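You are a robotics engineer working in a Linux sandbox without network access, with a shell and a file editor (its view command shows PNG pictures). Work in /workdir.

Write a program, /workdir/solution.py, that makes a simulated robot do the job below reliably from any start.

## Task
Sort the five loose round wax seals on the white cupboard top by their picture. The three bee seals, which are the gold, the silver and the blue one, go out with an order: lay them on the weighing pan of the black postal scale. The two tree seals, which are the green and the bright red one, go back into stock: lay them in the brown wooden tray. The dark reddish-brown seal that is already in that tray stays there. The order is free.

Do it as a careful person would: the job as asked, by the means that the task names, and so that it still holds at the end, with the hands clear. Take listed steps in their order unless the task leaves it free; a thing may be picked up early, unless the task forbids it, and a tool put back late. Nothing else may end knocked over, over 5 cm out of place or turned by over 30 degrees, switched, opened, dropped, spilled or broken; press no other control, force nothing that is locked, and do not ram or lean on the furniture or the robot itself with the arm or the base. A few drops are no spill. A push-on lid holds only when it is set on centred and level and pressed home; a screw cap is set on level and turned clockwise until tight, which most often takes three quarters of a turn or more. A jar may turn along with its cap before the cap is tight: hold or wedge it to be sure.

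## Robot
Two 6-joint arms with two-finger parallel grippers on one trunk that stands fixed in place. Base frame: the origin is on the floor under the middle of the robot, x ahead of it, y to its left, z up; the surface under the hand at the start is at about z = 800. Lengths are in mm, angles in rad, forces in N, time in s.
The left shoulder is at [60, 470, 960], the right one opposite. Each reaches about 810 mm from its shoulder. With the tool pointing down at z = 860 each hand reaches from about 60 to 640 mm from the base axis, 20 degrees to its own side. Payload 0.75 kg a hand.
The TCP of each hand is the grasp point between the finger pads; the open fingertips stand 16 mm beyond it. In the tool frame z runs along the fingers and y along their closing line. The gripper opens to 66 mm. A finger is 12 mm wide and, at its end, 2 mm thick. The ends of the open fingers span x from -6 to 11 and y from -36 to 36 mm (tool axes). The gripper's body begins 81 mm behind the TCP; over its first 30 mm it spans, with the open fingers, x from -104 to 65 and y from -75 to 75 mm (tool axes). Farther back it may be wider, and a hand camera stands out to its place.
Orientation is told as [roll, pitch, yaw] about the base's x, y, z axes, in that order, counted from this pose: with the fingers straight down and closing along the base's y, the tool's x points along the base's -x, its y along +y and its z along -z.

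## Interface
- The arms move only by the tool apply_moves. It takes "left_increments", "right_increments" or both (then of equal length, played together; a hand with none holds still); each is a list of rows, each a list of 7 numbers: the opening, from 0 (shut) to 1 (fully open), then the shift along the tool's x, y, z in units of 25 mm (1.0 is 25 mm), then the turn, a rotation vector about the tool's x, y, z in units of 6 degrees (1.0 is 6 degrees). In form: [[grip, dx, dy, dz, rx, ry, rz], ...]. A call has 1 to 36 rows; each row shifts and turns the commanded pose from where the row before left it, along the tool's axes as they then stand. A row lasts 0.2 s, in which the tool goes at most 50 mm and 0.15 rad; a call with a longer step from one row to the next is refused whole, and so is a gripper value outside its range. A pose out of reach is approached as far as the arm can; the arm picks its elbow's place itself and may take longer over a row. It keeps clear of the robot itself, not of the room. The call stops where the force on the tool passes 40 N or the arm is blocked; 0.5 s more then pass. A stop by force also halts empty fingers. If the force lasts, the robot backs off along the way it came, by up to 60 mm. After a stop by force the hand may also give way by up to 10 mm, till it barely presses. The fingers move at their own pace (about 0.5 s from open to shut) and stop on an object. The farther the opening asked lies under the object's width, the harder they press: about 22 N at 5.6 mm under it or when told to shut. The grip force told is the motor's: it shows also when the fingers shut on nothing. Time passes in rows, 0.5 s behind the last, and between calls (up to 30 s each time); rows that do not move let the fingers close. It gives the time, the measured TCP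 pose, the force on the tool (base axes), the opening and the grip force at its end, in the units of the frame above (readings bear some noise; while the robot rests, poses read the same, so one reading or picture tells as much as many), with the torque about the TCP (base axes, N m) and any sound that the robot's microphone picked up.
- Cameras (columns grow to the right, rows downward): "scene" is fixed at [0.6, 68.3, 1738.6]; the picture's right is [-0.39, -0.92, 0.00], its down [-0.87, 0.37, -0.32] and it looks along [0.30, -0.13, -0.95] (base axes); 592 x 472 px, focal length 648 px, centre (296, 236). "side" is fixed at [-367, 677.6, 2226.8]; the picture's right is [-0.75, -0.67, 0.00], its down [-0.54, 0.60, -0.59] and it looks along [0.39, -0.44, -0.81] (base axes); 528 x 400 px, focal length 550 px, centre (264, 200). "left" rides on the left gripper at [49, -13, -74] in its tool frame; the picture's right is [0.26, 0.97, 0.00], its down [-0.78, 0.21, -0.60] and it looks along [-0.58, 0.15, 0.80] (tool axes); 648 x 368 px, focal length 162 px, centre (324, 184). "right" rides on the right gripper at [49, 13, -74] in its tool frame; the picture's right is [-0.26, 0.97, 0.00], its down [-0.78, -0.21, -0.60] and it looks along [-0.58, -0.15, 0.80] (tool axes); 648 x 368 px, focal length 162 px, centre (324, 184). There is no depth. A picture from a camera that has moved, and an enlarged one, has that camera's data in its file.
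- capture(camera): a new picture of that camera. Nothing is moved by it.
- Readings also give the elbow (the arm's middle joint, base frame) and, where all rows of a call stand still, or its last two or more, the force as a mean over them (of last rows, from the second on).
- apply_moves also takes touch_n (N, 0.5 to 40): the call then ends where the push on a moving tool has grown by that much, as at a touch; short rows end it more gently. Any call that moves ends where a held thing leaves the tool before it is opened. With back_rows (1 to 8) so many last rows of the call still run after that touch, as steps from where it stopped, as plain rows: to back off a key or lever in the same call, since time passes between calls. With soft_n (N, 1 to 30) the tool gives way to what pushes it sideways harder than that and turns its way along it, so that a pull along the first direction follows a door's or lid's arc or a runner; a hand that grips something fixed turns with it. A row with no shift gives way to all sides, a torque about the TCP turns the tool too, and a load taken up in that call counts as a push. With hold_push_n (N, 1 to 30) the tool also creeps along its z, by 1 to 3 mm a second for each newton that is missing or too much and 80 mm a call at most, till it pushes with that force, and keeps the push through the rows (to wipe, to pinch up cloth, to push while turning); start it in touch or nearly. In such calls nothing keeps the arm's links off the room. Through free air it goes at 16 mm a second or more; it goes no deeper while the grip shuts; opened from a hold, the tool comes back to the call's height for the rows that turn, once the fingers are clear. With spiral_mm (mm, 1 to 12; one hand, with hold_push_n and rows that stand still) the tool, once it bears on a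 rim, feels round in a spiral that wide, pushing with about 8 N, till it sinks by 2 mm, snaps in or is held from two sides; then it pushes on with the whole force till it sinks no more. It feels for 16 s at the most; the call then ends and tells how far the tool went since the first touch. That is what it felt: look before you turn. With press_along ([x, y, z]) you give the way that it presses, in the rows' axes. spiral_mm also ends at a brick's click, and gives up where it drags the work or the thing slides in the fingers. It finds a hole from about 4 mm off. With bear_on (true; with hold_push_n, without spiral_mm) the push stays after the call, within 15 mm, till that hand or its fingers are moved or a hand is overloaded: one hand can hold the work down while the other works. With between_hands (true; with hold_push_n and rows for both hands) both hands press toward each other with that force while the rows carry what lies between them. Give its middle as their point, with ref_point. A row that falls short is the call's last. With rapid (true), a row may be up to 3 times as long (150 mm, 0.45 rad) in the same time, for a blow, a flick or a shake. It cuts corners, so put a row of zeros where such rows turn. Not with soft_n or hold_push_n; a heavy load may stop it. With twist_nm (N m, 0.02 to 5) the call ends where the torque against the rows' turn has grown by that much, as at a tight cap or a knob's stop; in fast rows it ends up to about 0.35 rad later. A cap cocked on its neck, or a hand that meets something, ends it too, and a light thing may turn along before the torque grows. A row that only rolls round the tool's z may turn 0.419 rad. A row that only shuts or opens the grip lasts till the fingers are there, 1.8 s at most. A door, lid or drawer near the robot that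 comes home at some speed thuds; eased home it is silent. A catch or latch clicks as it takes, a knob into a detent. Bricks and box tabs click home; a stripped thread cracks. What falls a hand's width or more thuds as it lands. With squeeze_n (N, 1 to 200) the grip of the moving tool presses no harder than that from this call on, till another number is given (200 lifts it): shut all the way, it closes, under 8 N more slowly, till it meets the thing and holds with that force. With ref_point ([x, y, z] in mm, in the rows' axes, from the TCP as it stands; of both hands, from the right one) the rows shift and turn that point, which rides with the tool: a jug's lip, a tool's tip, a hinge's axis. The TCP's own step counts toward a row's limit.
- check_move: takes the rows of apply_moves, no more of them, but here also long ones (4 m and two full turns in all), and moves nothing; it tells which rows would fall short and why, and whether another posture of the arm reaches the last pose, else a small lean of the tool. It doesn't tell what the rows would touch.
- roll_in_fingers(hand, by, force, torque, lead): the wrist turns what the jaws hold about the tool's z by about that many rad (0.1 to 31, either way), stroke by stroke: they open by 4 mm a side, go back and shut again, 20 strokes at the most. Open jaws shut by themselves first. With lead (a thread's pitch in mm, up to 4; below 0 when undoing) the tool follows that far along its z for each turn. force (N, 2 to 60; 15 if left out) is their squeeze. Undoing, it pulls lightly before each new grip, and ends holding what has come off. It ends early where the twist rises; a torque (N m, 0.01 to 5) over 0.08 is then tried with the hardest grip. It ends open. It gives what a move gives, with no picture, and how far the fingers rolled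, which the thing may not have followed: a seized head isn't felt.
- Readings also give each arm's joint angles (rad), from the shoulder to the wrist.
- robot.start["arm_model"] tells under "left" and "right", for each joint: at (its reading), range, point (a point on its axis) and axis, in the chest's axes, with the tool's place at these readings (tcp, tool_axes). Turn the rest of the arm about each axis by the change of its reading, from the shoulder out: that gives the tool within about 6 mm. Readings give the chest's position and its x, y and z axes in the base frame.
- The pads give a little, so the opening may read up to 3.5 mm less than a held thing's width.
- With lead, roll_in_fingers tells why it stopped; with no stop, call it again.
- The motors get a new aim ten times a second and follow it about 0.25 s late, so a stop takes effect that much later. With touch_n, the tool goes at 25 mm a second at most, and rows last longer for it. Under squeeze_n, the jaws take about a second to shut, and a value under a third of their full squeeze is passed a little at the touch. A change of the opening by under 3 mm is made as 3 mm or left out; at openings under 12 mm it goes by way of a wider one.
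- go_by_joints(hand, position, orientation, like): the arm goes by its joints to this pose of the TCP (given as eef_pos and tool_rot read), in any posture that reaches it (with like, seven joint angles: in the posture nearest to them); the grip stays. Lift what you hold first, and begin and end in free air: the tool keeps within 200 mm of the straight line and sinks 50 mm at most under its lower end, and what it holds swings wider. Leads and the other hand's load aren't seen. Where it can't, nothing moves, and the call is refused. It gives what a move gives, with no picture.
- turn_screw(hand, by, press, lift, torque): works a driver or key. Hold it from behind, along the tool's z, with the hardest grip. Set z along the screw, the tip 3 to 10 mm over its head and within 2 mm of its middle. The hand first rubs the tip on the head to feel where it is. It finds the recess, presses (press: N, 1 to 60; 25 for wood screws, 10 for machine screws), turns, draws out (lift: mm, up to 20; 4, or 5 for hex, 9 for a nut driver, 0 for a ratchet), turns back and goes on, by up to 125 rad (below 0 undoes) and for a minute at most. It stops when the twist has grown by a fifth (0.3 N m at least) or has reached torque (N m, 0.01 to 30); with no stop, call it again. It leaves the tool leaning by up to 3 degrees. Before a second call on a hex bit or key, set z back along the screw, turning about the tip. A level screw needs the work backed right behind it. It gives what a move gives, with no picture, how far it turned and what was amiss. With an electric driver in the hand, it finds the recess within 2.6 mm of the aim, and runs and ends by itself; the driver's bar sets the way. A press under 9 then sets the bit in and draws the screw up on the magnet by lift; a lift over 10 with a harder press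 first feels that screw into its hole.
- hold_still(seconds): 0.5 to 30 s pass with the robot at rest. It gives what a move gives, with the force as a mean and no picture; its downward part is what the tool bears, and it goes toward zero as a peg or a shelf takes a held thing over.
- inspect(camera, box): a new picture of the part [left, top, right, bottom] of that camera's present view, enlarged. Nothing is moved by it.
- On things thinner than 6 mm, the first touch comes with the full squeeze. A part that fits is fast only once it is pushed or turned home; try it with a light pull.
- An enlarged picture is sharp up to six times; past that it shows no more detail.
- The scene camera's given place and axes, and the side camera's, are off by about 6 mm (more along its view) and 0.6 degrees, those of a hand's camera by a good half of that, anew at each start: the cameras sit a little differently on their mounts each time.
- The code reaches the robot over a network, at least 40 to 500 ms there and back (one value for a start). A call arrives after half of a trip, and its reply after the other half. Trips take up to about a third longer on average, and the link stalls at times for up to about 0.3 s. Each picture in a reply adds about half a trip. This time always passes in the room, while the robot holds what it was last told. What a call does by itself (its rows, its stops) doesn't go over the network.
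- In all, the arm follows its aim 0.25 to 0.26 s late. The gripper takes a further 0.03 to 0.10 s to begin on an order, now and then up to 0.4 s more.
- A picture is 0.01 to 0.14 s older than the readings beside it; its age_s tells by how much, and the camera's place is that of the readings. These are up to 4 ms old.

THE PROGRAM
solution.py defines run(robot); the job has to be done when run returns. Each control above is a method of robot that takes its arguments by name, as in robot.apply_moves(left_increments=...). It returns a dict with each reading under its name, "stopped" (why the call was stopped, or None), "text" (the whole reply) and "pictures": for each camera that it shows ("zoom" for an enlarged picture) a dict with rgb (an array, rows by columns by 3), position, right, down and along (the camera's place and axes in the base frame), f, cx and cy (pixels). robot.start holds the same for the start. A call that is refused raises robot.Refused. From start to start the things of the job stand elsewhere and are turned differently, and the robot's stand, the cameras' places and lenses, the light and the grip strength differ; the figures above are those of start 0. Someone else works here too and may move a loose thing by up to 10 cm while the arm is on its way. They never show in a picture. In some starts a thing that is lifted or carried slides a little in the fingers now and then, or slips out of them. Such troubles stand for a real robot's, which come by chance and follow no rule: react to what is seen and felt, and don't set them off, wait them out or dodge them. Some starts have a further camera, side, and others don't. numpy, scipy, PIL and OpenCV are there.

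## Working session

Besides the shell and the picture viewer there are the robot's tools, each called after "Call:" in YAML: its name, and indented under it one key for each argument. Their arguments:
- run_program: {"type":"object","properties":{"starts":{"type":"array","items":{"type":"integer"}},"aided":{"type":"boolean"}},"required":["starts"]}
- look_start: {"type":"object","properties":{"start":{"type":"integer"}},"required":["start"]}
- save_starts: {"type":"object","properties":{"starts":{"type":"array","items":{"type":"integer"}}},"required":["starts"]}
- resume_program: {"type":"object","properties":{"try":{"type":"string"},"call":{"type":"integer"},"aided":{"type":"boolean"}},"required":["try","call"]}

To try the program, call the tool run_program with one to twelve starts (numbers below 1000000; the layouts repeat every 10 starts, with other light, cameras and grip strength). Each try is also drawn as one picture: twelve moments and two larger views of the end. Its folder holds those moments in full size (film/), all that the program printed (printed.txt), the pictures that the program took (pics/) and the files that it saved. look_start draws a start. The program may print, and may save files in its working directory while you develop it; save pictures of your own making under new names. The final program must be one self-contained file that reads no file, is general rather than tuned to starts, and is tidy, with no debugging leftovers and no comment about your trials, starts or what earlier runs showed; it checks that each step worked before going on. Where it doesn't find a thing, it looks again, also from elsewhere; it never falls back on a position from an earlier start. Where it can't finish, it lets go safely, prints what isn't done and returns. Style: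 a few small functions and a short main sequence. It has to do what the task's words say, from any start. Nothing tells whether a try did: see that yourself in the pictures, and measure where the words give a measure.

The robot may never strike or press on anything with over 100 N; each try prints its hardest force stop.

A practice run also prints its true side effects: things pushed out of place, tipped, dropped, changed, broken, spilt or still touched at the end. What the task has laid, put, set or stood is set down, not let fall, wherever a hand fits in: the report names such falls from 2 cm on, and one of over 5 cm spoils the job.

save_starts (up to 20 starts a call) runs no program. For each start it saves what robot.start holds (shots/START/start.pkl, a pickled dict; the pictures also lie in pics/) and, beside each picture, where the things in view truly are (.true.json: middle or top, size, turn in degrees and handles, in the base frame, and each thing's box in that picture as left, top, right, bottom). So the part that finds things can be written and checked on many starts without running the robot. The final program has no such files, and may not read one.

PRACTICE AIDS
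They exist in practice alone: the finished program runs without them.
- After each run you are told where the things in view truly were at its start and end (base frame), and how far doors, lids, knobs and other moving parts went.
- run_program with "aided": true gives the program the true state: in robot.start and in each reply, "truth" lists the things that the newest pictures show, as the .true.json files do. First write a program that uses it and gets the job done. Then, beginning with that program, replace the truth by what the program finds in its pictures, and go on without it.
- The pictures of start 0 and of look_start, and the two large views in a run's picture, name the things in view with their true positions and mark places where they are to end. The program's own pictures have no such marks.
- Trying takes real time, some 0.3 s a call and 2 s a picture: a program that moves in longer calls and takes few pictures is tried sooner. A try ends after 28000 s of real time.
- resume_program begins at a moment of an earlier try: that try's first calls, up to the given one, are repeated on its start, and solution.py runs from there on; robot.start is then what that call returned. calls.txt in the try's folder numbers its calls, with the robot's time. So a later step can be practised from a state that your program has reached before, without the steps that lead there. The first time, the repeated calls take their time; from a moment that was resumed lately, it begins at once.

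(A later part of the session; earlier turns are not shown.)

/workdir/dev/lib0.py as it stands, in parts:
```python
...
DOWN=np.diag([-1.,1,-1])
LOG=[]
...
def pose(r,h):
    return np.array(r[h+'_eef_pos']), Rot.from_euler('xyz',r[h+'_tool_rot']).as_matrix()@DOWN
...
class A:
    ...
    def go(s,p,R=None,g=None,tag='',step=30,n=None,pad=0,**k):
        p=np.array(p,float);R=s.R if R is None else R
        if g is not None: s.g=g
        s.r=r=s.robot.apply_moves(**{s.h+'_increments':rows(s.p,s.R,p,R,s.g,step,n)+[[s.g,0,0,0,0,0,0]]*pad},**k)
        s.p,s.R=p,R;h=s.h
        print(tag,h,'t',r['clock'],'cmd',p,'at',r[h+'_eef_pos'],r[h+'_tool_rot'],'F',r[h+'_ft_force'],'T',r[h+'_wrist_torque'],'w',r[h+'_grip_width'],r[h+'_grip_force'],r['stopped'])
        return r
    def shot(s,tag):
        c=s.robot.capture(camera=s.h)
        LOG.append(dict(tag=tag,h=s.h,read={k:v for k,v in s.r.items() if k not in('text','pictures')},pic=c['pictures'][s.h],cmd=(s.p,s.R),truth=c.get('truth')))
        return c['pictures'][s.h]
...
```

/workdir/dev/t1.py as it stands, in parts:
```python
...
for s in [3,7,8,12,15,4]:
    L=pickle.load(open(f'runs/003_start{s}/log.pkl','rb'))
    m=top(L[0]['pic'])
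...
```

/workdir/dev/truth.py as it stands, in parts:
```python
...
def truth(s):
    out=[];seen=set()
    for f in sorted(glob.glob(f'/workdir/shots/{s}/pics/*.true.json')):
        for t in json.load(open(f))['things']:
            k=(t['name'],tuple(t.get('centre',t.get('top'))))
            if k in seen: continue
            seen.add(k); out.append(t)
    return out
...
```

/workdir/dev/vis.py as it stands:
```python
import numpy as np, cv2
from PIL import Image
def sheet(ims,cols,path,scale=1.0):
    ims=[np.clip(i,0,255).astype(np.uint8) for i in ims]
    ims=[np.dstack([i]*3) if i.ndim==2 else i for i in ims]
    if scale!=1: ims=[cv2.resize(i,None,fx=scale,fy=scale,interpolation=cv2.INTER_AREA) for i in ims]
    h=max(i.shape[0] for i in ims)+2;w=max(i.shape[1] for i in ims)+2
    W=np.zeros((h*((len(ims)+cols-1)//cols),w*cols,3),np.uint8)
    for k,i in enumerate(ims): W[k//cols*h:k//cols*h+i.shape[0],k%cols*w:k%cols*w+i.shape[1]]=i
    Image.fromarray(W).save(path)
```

View /workdir/dev/a.png

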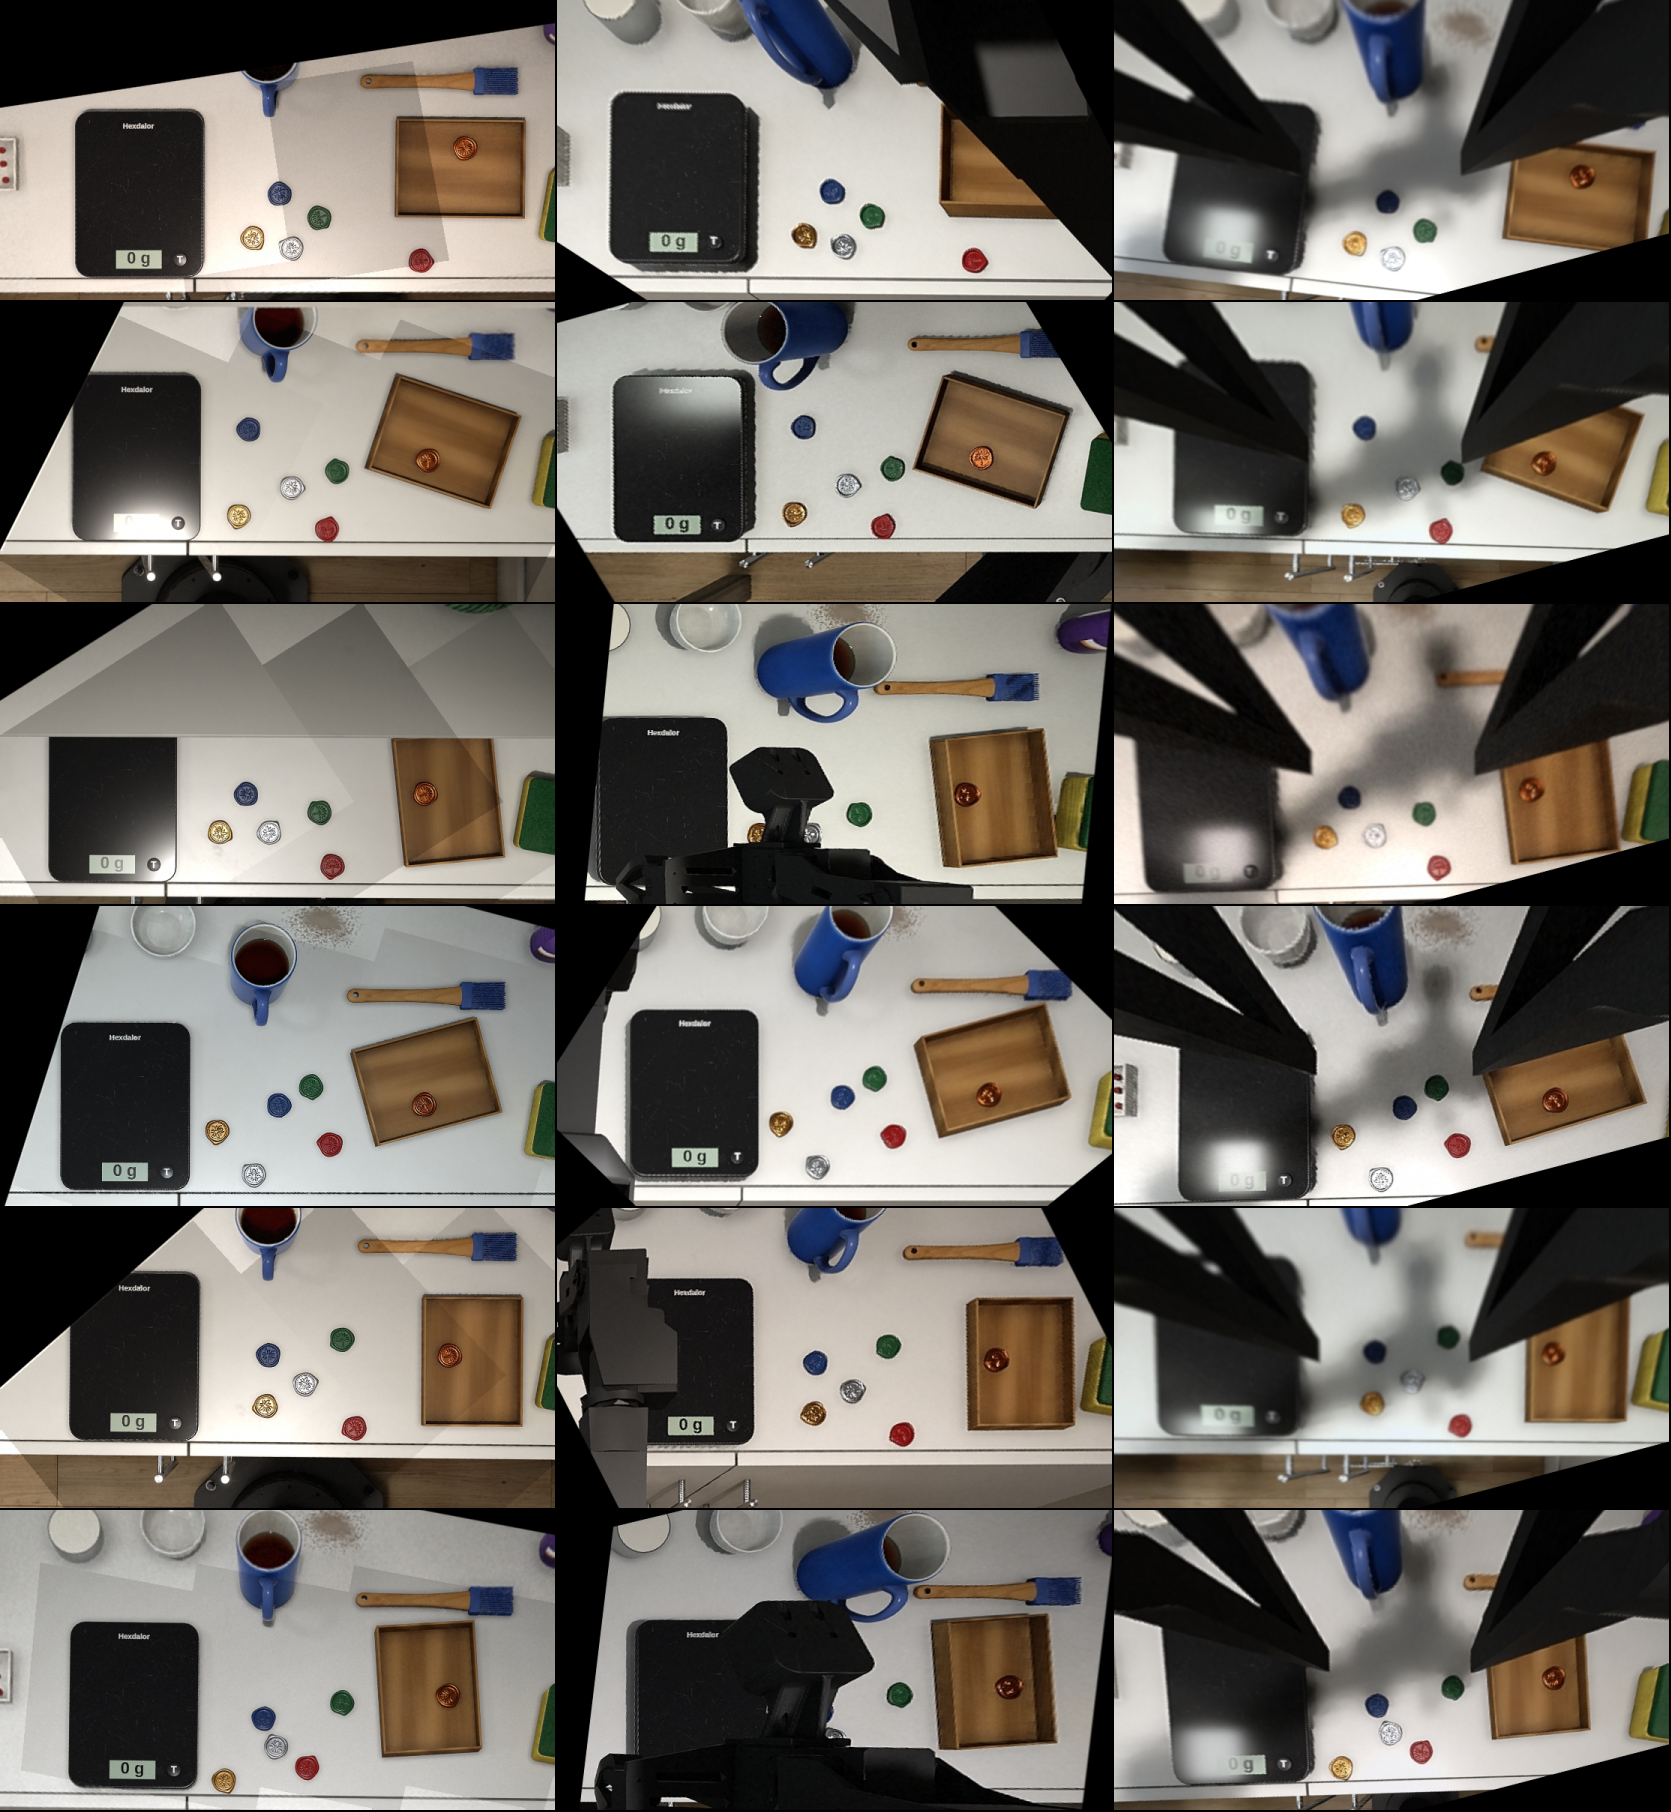

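```bash
cd /workdir; cat > dev/per.py <<'E'
import numpy as np, cv2
from scipy.optimize import least_squares
from scipy.spatial.transform import Rotation as Rot
from scipy.ndimage import map_coordinates, maximum_filter
def axes(p): return np.stack([p['right'],p['down'],p['along']],1)
def project(p,P):
    q=(np.asarray(P,float)-p['position'])@axes(p)
    return q[...,:2]/np.maximum(q[...,2:],1e-3)*p['f']+[p['cx'],p['cy']]
def back(p,u,z):
    d=np.c_[(np.atleast_2d(u)-[p['cx'],p['cy']])/p['f'],np.ones(len(np.atleast_2d(u)))]@axes(p).T
    return p['position']+d*((z-p['position'][2])/d[:,2])[:,None]
def top(p,lo,hi,z):
    X,Y=np.meshgrid(np.arange(lo[0],hi[0],1.),np.arange(lo[1],hi[1],1.),indexing='ij')
    u=project(p,np.dstack([X,Y,np.full_like(X,z)])).astype(np.float32)-0.5
    im=cv2.remap(p['rgb'].astype(np.float32),u[...,0],u[...,1],cv2.INTER_LINEAR,borderMode=cv2.BORDER_REPLICATE)
    H,W=p['rgb'].shape[:2]
    return im,(u[...,0]>0)&(u[...,1]>0)&(u[...,0]<W-1)&(u[...,1]<H-1)
def roundness(im,ok,r0=11,r1=18,eps=0.012):
    g=cv2.GaussianBlur(np.log(im+20),(0,0),1.0)
    gx=cv2.Sobel(g,-1,0,1)/8;gy=cv2.Sobel(g,-1,1,0)/8
    a,b,m=(gx*gx-gy*gy).mean(2),(2*gx*gy).mean(2),(gx*gx+gy*gy).mean(2)
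    w=ok/(m+eps**2)
    X,Y=np.mgrid[-20:21,-20:21];r=np.hypot(X,Y);t=np.arctan2(Y,X);k=((r>=r0)&(r<=r1))*1.;k/=k.sum()
    return cv2.filter2D(a*w,-1,k*np.cos(2*t))+cv2.filter2D(b*w,-1,k*np.sin(2*t))
def discs(p,lo,hi,z,thr=0.3):
    im,ok=top(p,lo,hi,z)
    s=cv2.GaussianBlur(roundness(im,ok),(0,0),1.0)
    white=np.median(im[ok&(im.min(2)>=np.percentile(im.min(2)[ok],60))],0)
    out=[]
    X,Y=np.mgrid[-12:13,-12:13];k=np.hypot(X,Y)<=12
    for i,j in zip(*np.nonzero((s==maximum_filter(s,21))&(s>thr))):
        if min(i,j)<13 or i>=s.shape[0]-13 or j>=s.shape[1]-13: continue
        w=np.maximum(s[i-2:i+3,j-2:j+3]-s[i-2:i+3,j-2:j+3].min(),0)**2;d=np.arange(-2,3)
        di=(s[i+1,j]-s[i-1,j])/(2*(2*s[i,j]-s[i+1,j]-s[i-1,j])+1e-9);dj=(s[i,j+1]-s[i,j-1])/(2*(2*s[i,j]-s[i,j+1]-s[i,j-1])+1e-9)
        c=np.median(im[i+X[k],j+Y[k]],0)/white
        out.append((np.array([lo[0]+i+di,lo[1]+j+dj,z]),s[i,j],c))
    return out,im,s
NAMES=['gold','silver','blue','red','green','dark']
E
cat > dev/t2.py <<'E'
import pickle,sys,numpy as np,cv2,colorsys
sys.path.insert(0,'dev')
from vis import *; from per import *; from truth import truth
np.set_printoptions(precision=2,suppress=True,linewidth=170)
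ims=[]
for s in [3,7,8,12,15,4]:
    L=pickle.load(open(f'runs/003_start{s}/log.pkl','rb'))
    for k in (0,2,5,8):
        out,im,sc=discs(L[k]['pic'],(230,-280),(520,200),802,0.2)
        v=im.copy()
        for P,q,c in out:
            cv2.circle(v,(int(P[1]+280),int(P[0]-230)),19,(255,0,255),1);cv2.putText(v,f'{q:.2f}',(int(P[1]+280)-15,int(P[0]-230)-20),0,0.45,(255,0,0),1)
        ims+=[v]
sheet(ims,4,'dev/a.png',1)
E
python3 dev/t2.py
```

```text
(no output)
```

View /workdir/dev/a.png

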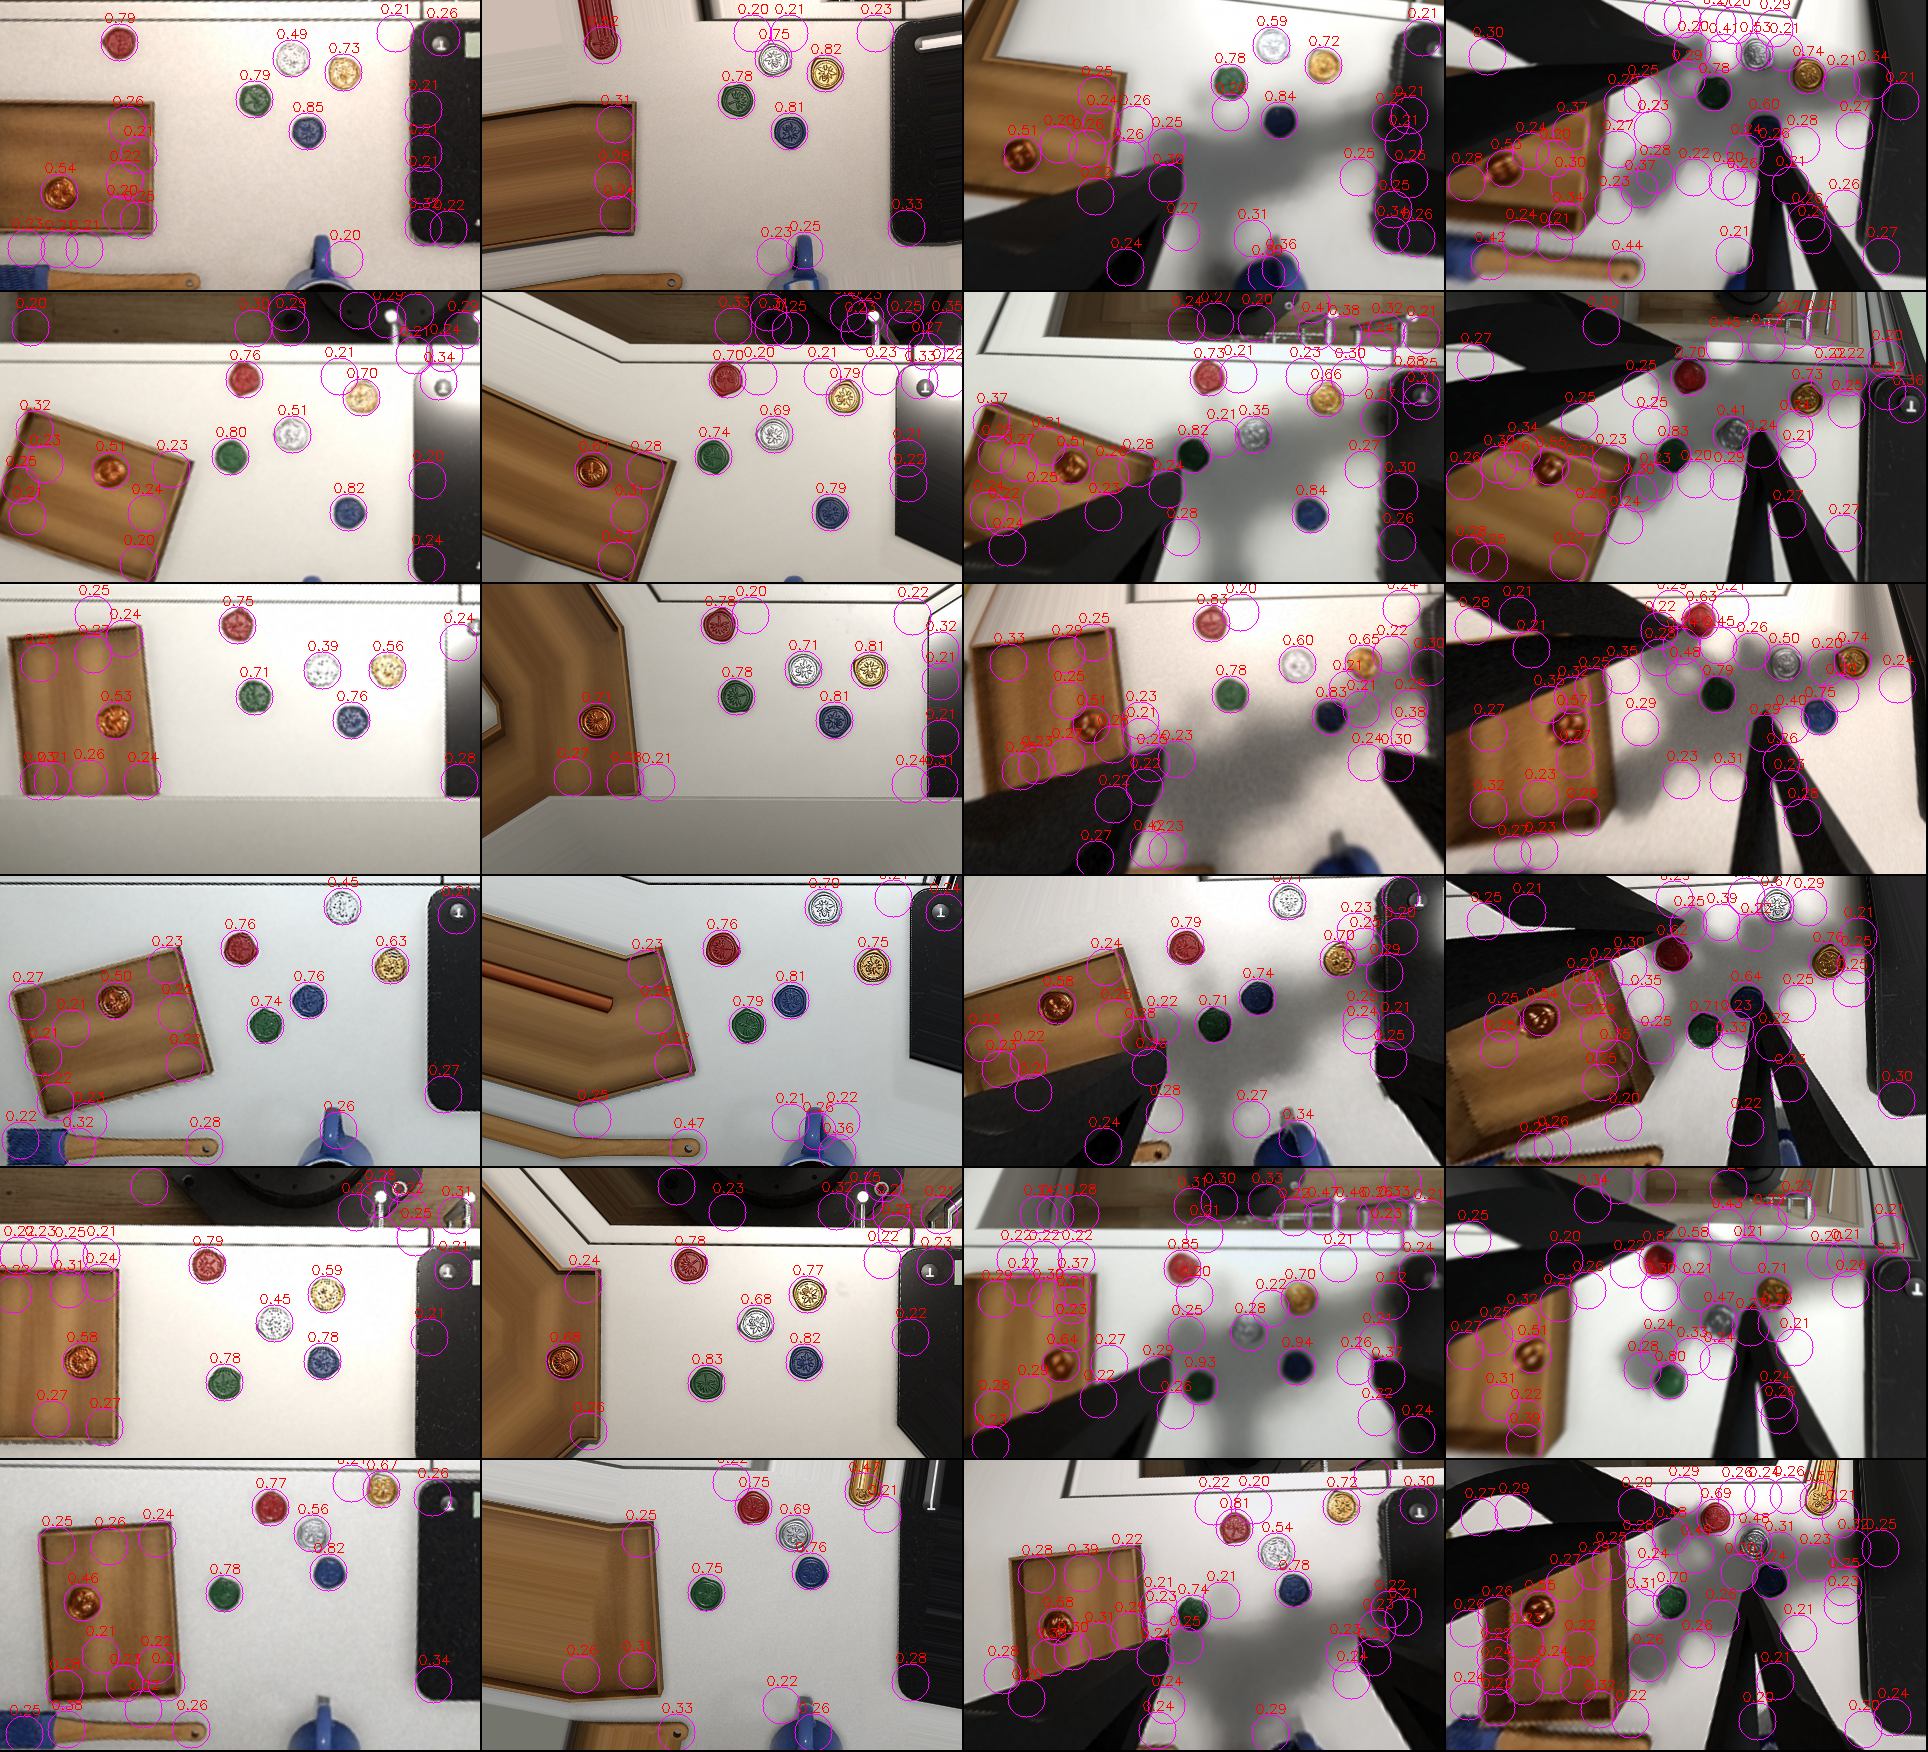

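```bash
cd /workdir; cat >> dev/per.py <<'E'
import colorsys
def name_of(c):
    h,s,v=colorsys.rgb_to_hsv(*c);h*=360
    if s<0.2: return 'silver' if v>0.15 else None
    if h>330 or h<10: return 'red'
    if h<30: return 'dark'
    if h<65: return 'gold'
    if h<180: return 'green'
    if h<260: return 'blue'
def moved(p,x):
    A=Rot.from_rotvec(x[:3]).as_matrix()@axes(p)
    return dict(p,position=p['position']+x[3:],right=A[:,0],down=A[:,1],along=A[:,2])
def true_seals(tr):
    t=[np.array(t['centre']) for t in tr if t['name'].endswith('wax seal')]
    return t
def true_pose(p,T,x0=None):
    "T: name->xyz"
    x=np.zeros(6) if x0 is None else x0
    for it,gate in enumerate((70,25,10,6)):
        q=moved(p,x)
        out,im,sc=discs(q,(220,-330),(540,330),802,0.42)
        P=[];U=[]
        for n,t in T.items():
            t2=back(q,project(q,t),802)[0]
            c=[o for o in out if name_of(o[2])==n and np.linalg.norm(o[0]-t2)<gate and (it>0 or (n!='silver' and o[1]>0.5))]
            if c:
                o=max(c,key=lambda o:o[1]);P.append(t);U.append(project(q,o[0]))
        if len(P)<3: return None,len(P),0
        P=np.array(P);U=np.array(U)
        f=lambda x:np.r_[((back(moved(p,x),U,P[:,2])-P)[:,:2]).ravel()/0.7,x[3:]/15,x[:3]/0.1]
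        r=least_squares(f,x,loss='soft_l1');x=r.x
    return x,len(P),np.sqrt(np.mean(r.fun[:-6]**2))*0.7
def named_truth(s):
    from truth import truth
    import json
    tr=json.load(open(f'/workdir/shots/{s%10}/pics/000_scene.true.json'))['things']
    allt=truth(s%10)+truth(s%10+10)
    T={};tray=[t for t in allt if t['name']=='wax seal tray' and 'top' in t][0]['top']
    return allt
E
cat > dev/t3.py <<'E'
import pickle,sys,numpy as np,cv2,json
sys.path.insert(0,'dev')
from vis import *; from per import *; from truth import truth
from lib0 import pose
np.set_printoptions(precision=1,suppress=True,linewidth=170,sign=' ',floatmode='fixed')
def named(s):
    s%=10;t=[t for t in truth(s) if t['name'].endswith('wax seal')]
    bee=[np.array(a['centre']) for a in t if a['name'][:3]=='bee'];tree=[np.array(a['centre']) for a in t if a['name'][:4]=='tree' and a['centre'][2]<804];dark=[np.array(a['centre']) for a in t if a['centre'][2]>804]
    return dict(zip(['gold','silver','blue','red','green','dark'],bee+tree+dark))
if __name__=='__main__':
  for s in [3,7,12,15]:
    L=pickle.load(open(f'runs/003_start{s}/log.pkl','rb'));T=named(s)
    for e in L[5:]:
        x,n,rms=true_pose(e['pic'],T)
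        p,R=pose(e['read'],e['h'])
        if x is None or n<5: continue
        tip=p+R[:,2]*16
        dt=Rot.from_rotvec(x[:3]).apply(tip-e['pic']['position'])+e['pic']['position']+x[3:]-tip
        print(s,e['h'][0],e['tag'],e['cmd'][0].astype(int),'yaw%4d'%np.degrees(e['read'][e['h']+'_tool_rot'][2]),n,'%.1f'%rms,'rot',np.degrees(x[:3]),'tip',dt)
E
python3 dev/t3.py
```

```text
3 l high [  330     0  1000] yaw   0 5 0.3 rot [-0.5 -1.7  6.2] tip [ 8.2 -0.7 -3.8]
3 l low [ 300    0  870] yaw -44 5 0.9 rot [ 0.1 -3.1  5.2] tip [ 3.3 -8.2 -5.1]
3 l low [ 300    0  870] yaw -90 6 0.8 rot [ 0.5 -2.5  5.8] tip [-4.5 -8.7 -2.4]
3 l side1 [ 350   30  900] yaw -29 5 0.6 rot [ 0.4 -2.8  6.1] tip [ 4.2 -7.7 -2.2]
3 r high [  330     0  1000] yaw   0 5 0.4 rot [ 3.3 -0.2 -1.3] tip [-6.7  8.4 -0.2]
3 r low [ 300    0  870] yaw   0 6 0.5 rot [ 1.8  1.0 -3.0] tip [-2.0 13.0 -3.6]
3 r low [300 -20 870] yaw   0 5 0.4 rot [ 3.3  1.7 -2.3] tip [-3.1 11.0 -0.8]
3 r low [380 -60 870] yaw  29 5 0.7 rot [ 2.8 -0.1 -2.5] tip [-3.3 10.3 -0.0]
3 r up [380 -60 900] yaw  29 5 0.9 rot [ 2.7 -0.2 -2.5] tip [-3.3 10.4 -0.3]
3 r side1 [350 -30 900] yaw  30 5 0.5 rot [ 2.6  0.2 -2.5] tip [-4.5 11.9 -0.5]
3 r side2 [380 -60 900] yaw  29 5 0.8 rot [ 2.9 -0.5 -2.4] tip [-4.0 10.2  0.2]
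7 l high [  330     0  1000] yaw   0 5 0.5 rot [-0.5  1.5  1.8] tip [ 2.6  1.2  2.4]
7 l low [ 300    0  870] yaw  45 5 1.8 rot [ 0.3  1.5  2.6] tip [ 4.1  0.5  1.3]
7 l low [ 300    0  870] yaw -44 5 0.8 rot [-1.6  3.6  1.4] tip [ 1.7  3.0  4.3]
7 l low [ 300    0  870] yaw -89 5 0.4 rot [-0.5  2.0  1.6] tip [-2.6  4.0  4.4]
7 r high [  330     0  1000] yaw   0 5 0.2 rot [ 0.1 -3.5  0.3] tip [  0.0  13.8   2.8]
7 r low [ 300    0  870] yaw -44 5 1.3 rot [-0.4 -3.1  1.4] tip [-1.0 17.0  0.9]
7 r low [ 300    0  870] yaw  44 6 0.2 rot [ 0.0 -4.6  2.0] tip [-3.4 13.9  1.3]
7 r low [380 -60 870] yaw  29 5 0.5 rot [-0.6 -4.6  2.4] tip [-2.4 12.6  1.5]
7 r up [380 -60 900] yaw  29 5 0.5 rot [-0.3 -4.7  2.2] tip [-2.2 11.6  0.8]
7 r side1 [350 -30 900] yaw  30 6 0.5 rot [-0.6 -3.9  1.7] tip [-0.9 13.0  2.6]
7 r side2 [380 -60 900] yaw  29 6 1.3 rot [-0.4 -4.4  2.0] tip [-1.6 11.3  1.3]
12 l high [  330     0  1000] yaw   0 6 0.2 rot [ 1.4 -0.8 -1.8] tip [10.2  0.3 -3.7]
12 l low [ 300    0  870] yaw -44 6 0.5 rot [ 1.5 -2.1 -2.9] tip [ 6.3 -2.5 -4.1]
12 r high [  330     0  1000] yaw   0 6 0.2 rot [ 3.5  6.1 -1.2] tip [-9.6 -5.2  6.3]
12 r low [ 300    0  870] yaw   0 5 1.0 rot [ 2.6  6.4 -5.0] tip [-8.7 -3.7  5.6]
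12 r low [ 300    0  870] yaw -44 5 0.5 rot [ 3.7  4.8 -4.1] tip [-10.8  -2.2   4.6]
12 r low [ 300    0  870] yaw  44 5 0.3 rot [ 3.1  6.9 -4.5] tip [-6.0 -5.2  4.1]
12 r low [ 300    0  870] yaw  89 5 0.7 rot [ 2.2  6.6 -4.4] tip [-4.0 -4.1  5.7]
12 r low [300 -20 870] yaw   0 5 0.3 rot [ 2.9  6.2 -5.1] tip [-8.6 -3.5  4.9]
12 r low [380 -60 870] yaw  30 6 0.9 rot [ 3.8  6.4 -4.3] tip [-5.3 -4.0  5.7]
12 r up [380 -60 900] yaw  29 6 0.7 rot [ 3.9  6.3 -4.3] tip [-5.9 -3.9  6.2]
12 r side1 [350 -30 900] yaw  30 6 0.8 rot [ 3.8  7.3 -4.2] tip [-4.9 -4.7  4.8]
12 r side2 [380 -60 900] yaw  30 6 0.7 rot [ 3.8  6.2 -4.2] tip [-6.0 -3.5  6.4]
15 l high [  330     0  1000] yaw   0 5 0.2 rot [-2.9  1.4  0.2] tip [-9.4  0.6  4.0]
15 l low [ 300    0  870] yaw   0 5 0.6 rot [-3.0  3.1  0.8] tip [-5.1  0.3  4.5]
15 l low [ 300    0  870] yaw -45 5 1.0 rot [-1.8  2.4  1.0] tip [-5.6  1.9  4.1]
15 l low [ 300    0  870] yaw -90 5 1.0 rot [-1.8  2.7  0.9] tip [-2.8  3.5  4.3]
15 l low [ 300   20  870] yaw   0 5 0.5 rot [-3.2  2.1 -0.0] tip [-6.0  1.1  2.1]
15 r high [  330     0  1000] yaw   0 5 0.3 rot [-0.9 -2.6  3.9] tip [  1.3  10.6   0.1]
15 r low [ 300    0  870] yaw   0 5 0.5 rot [-1.0 -2.2  4.4] tip [ 2.4 10.9 -0.7]
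15 r low [ 300    0  870] yaw  90 5 1.1 rot [ 0.7 -0.6  6.2] tip [-1.2  5.2  5.6]
15 r side1 [350 -30 900] yaw  30 5 0.4 rot [-0.6 -0.5  4.6] tip [ 3.2  8.9  4.1]
```

```bash
cd /workdir; cat dev/lib0.py > solution.py; cat >> solution.py <<'E'
import sys,io
def run(robot):
    so=sys.stdout;sys.stdout=open('trace.txt','w')
    L,R=A(robot,'left'),A(robot,'right')
    R.go([280,-460,1050],DOWN)
    L.go([300,-40,1000],DOWN,pad=2)
    for g in (1,0.7,0.5,0.25,0):
        L.go(L.p,g=g,pad=4)
        z=robot.inspect(camera='left',box=[240,100,410,196])['pictures']['zoom']
        LOG.append(dict(tag=f'g{g}',pic=z,read=L.r))
    L.go([380,-80,900],DOWN,g=0.75,pad=2)
    for z in (860,840,830,825,820,815,810,805,800,795,790,785):
        L.go([380,-80,z],pad=2)
        if z in (830,815,800,785): L.shot(f'z{z}')
    L.go([380,-80,900],pad=2)
    L.go([380,-80,860],pad=2)
    L.go([380,-80,780],step=4,touch_n=4,tag='touch');print(L.r['text'])
    L.go(L.p,pad=2)
    p,Rm=pose(L.r,'left');L.p=p
    L.go(p+[0,0,60],pad=2)
    pickle.dump(LOG,open('log.pkl','wb'))
    sys.stdout.close();sys.stdout=so
E
```

```text
(no output)
```

Call:
run_program:
  starts: [6]

```text
start 6: the program ran to its end; ended at 41 s after 34 calls; force stops 0; side effects: none; picture: runs/004_start6/film.png
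truly, at the start (base frame, mm): bee wax seal middle [285.0, 96.0, 802.0], turned -128.0 degrees; postal scale pan top [378.0, 220.0, 818.0], turned -90.0 degrees; bee wax seal middle [268.0, 48.0, 802.0], turned 1.0 degrees; bee wax seal middle [358.0, 78.0, 802.0], turned 34.0 degrees; tree wax seal middle [295.0, -28.0, 802.0], turned -14.0 degrees; wax seal tray top [344.0, -206.0, 803.0], turned -94.0 degrees; tree wax seal middle [340.0, -50.0, 802.0], turned -41.0 degrees; wax seal tray middle [344.0, -206.0, 809.0], turned -94.0 degrees; tree wax seal middle [372.0, -217.0, 805.0], turned 106.0 degrees; postal scale middle [360.0, 220.0, 809.0], turned -90.0 degrees; postal scale tare button middle [274.0, 165.0, 819.0], slid to -0.0 (shut 0.0, open 2.0); paste brush middle [510.0, -180.0, 806.0], turned -90.0 degrees; mug middle [515.0, 45.0, 847.0], turned 180.0 degrees; wax pellet tray middle [400.0, 430.0, 806.0], turned -90.0 degrees; sponge middle [340.0, -350.0, 816.0]; bee seal die middle [300.0, 510.0, 844.0], turned -90.0 degrees
truly, at the end (base frame, mm): bee wax seal middle [285.0, 96.0, 802.0], turned -128.0 degrees; postal scale pan top [378.0, 220.0, 818.0], turned -90.0 degrees; bee wax seal middle [268.0, 48.0, 802.0], turned 1.0 degrees; bee wax seal middle [358.0, 78.0, 802.0], turned 34.0 degrees; tree wax seal middle [295.0, -28.0, 802.0], turned -14.0 degrees; wax seal tray top [344.0, -206.0, 803.0], turned -94.0 degrees; tree wax seal middle [340.0, -50.0, 802.0], turned -41.0 degrees; wax seal tray middle [344.0, -206.0, 809.0], turned -94.0 degrees; postal scale tare button middle [274.0, 165.0, 819.0], slid to -0.0 (shut 0.0, open 2.0); tree wax seal middle [372.0, -217.0, 805.0], turned 106.0 degrees; mug middle [515.0, 45.0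, 847.0], turned 180.0 degrees; sponge middle [340.0, -350.0, 816.0]; postal scale middle [360.0, 220.0, 809.0], turned -90.0 degrees; paste brush middle [510.0, -180.0, 806.0], turned -90.0 degrees; right supply cupboard door middle [237.0, -148.0, 640.0], turned to 0.0 degrees (shut 0.0, open 108.0); spray bottle trigger middle [580.0, -319.0, 980.0], turned to -0.0 degrees (shut 0.0, open 20.0)
truly, parts that move: postal scale tare button slides from 0 (shut) to 2 (open) mm: -0 at the start, -0 to -0 on the way, -0 at the end; right supply cupboard door turns from 0 (shut) to 108 (open) degrees: 0 at the start, 0 to 0 on the way, 0 at the end; spray bottle trigger turns from 0 (shut) to 20 (open) degrees: -0 at the start, -0 to -0 on the way, -0 at the end
```

```bash
cd /workdir; cut -c1-210 runs/004_start6/trace.txt | grep -v "joint\|elbow\|right_\|chest"; cat > dev/t4.py <<'E'
import pickle,sys,numpy as np,cv2,json
sys.path.insert(0,'dev')
from vis import *; from per import *
L=pickle.load(open(f'runs/004_start6/log.pkl','rb'))
ims=[]
for e in L:
    ims.append(255*(e['pic']['rgb']/255.)**0.6)
    print(e['tag'],e['pic']['f'],e['pic']['cx'],e['pic']['cy'],e['read']['left_grip_width'])
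sheet(ims,3,'dev/a.png',1)
E
python3 dev/t4.py
```

```text
 right t 3.2 cmd [ 280. -460. 1050.] at [280.4, -458.5, 1048.6] [0.015, -0.004, -0.002] F [12.1, 0.6, 4.9] T [-0.12, -0.36, -0.05] w 66.0 0.1 None
 left t 5.9 cmd [ 300.  -40. 1000.] at [302.8, -29.9, 1001.5] [0.002, -0.007, -0.004] F [-5.0, 7.9, -0.1] T [-0.36, -0.18, -0.06] w 66.0 0.0 None
 left t 7.5 cmd [ 300.  -40. 1000.] at [302.5, -30.1, 1000.2] [0.003, -0.007, 0.0] F [-4.1, 9.3, -1.7] T [-0.27, -0.21, 0.0] w 66.0 0.1 None
 left t 9.3 cmd [ 300.  -40. 1000.] at [302.4, -30.2, 1000.2] [0.003, -0.007, 0.0] F [-3.2, 6.8, -0.3] T [-0.11, -0.01, -0.02] w 46.0 0.0 None
 left t 11.2 cmd [ 300.  -40. 1000.] at [302.5, -30.6, 994.4] [0.012, -0.004, 0.0] F [4.4, -7.6, 2.7] T [0.27, 0.24, -0.02] w 33.0 0.1 None
 left t 13.0 cmd [ 300.  -40. 1000.] at [302.0, -30.2, 1000.7] [0.004, -0.003, -0.002] F [-0.8, 0.1, 1.4] T [0.21, 0.24, -0.02] w 16.9 0.0 None
 left t 14.8 cmd [ 300.  -40. 1000.] at [301.9, -30.1, 1000.5] [0.004, -0.003, -0.002] F [-2.8, 6.3, 0.8] T [-0.1, 0.01, -0.01] w 0.0 26.0 None
 left t 16.2 cmd [380. -80. 900.] at [305.3, -31.2, 995.0] [0.004, -0.003, -0.002] F [-1.9, 3.7, 3.3] T [0.31, 0.23, 0.01] w 49.1 0.1 None
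 left t 17.5 cmd [380. -80. 860.] at [305.0, -30.8, 933.4] [0.035, 0.011, -0.004] F [16.5, -33.3, 4.7] T [0.32, 0.18, -0.02] w 49.1 0.0 None
 left t 18.7 cmd [380. -80. 840.] at [305.0, -30.7, 913.8] [0.035, 0.011, -0.004] F [16.0, -32.4, 2.9] T [0.32, 0.18, 0.0] w 49.1 0.0 None
 left t 19.9 cmd [380. -80. 830.] at [304.7, -29.8, 903.9] [0.033, 0.01, -0.005] F [14.5, -31.4, 1.9] T [0.32, 0.2, 0.0] w 49.1 0.0 None
 left t 21.1 cmd [380. -80. 825.] at [305.2, -29.5, 899.1] [0.033, 0.01, -0.003] F [10.2, -22.9, 0.5] T [0.27, 0.12, 0.02] w 49.1 0.0 None
 left t 22.2 cmd [380. -80. 820.] at [305.4, -29.6, 896.0] [0.032, 0.009, -0.003] F [13.6, -28.9, 1.9] T [0.31, 0.18, -0.02] w 49.1 0.0 None
 left t 23.4 cmd [380. -80. 815.] at [305.5, -29.5, 891.3] [0.03, 0.009, -0.004] F [13.4, -27.8, 2.7] T [0.35, 0.2, -0.01] w 49.1 0.0 None
 left t 24.6 cmd [380. -80. 810.] at [305.4, -29.6, 887.3] [0.026, 0.007, -0.004] F [12.3, -26.1, 1.9] T [0.34, 0.2, -0.02] w 49.1 0.0 None
 left t 25.8 cmd [380. -80. 805.] at [305.7, -30.1, 884.2] [0.022, 0.005, -0.004] F [11.1, -23.7, 1.3] T [0.34, 0.18, -0.06] w 49.1 0.0 None
 left t 26.9 cmd [380. -80. 800.] at [305.4, -29.4, 879.5] [0.024, 0.005, -0.004] F [11.3, -23.5, 1.9] T [0.36, 0.18, 0.0] w 49.1 0.0 None
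 left t 28.1 cmd [380. -80. 795.] at [305.8, -30.3, 877.6] [0.017, 0.002, -0.003] F [9.6, -19.6, 2.6] T [0.37, 0.17, -0.03] w 49.1 0.1 None
 left t 29.3 cmd [380. -80. 790.] at [306.3, -31.0, 875.8] [0.012, 0.0, -0.003] F [7.0, -16.4, 3.6] T [0.35, 0.16, -0.06] w 49.1 0.1 None
 left t 30.5 cmd [380. -80. 785.] at [306.5, -31.5, 873.9] [0.009, -0.002, -0.003] F [6.1, -14.4, 3.7] T [0.35, 0.18, -0.01] w 49.1 0.0 None
 left t 32.3 cmd [380. -80. 900.] at [305.4, -30.1, 992.8] [0.003, -0.005, 0.0] F [-10.0, 21.7, -7.3] T [-0.37, -0.18, -0.01] w 49.1 0.2 None
 left t 33.6 cmd [380. -80. 860.] at [305.7, -31.0, 933.5] [0.035, 0.01, -0.002] F [16.5, -33.0, 5.6] T [0.34, 0.16, 0.01] w 49.1 0.3 None
touch left t 38.2 cmd [380. -80. 780.] at [306.3, -30.1, 866.5] [0.012, 0.0, -0.003] F [7.6, -17.7, 3.4] T [0.36, 0.16, -0.01] w 49.1 0.1 None
clock: 38.2
left_eef_pos: [306.3, -30.1, 866.5]
left_tool_rot: [0.012, 0.0, -0.003]
left_ft_force: [7.6, -17.7, 3.4]
left_wrist_torque: [0.36, 0.16, -0.01]
left_grip_width: 49.1
left_grip_force: 0.1
 left t 39.4 cmd [380. -80. 780.] at [306.3, -30.1, 865.7] [0.012, 0.0, -0.003] F [7.9, -16.0, 2.9] T [0.31, 0.15, -0.04] w 49.1 0.0 None
 left t 40.7 cmd [306.3 -30.1 925.7] at [303.6, -28.1, 910.5] [0.042, 0.014, -0.003] F [-1.1, 4.0, -9.1] T [-0.33, -0.19, -0.06] w 49.1 0.2 None
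g1 619.4 320.2 321.2 66.0
g0.7 619.4 320.2 321.2 46.0
g0.5 619.4 320.2 321.2 33.0
g0.25 619.4 320.2 321.2 16.9
g0 619.4 320.2 321.2 0.0
z830 162.5 324.0 184.0 49.1
z815 162.5 324.0 184.0 49.1
z800 162.5 324.0 184.0 49.1
z785 162.5 324.0 184.0 49.1
```

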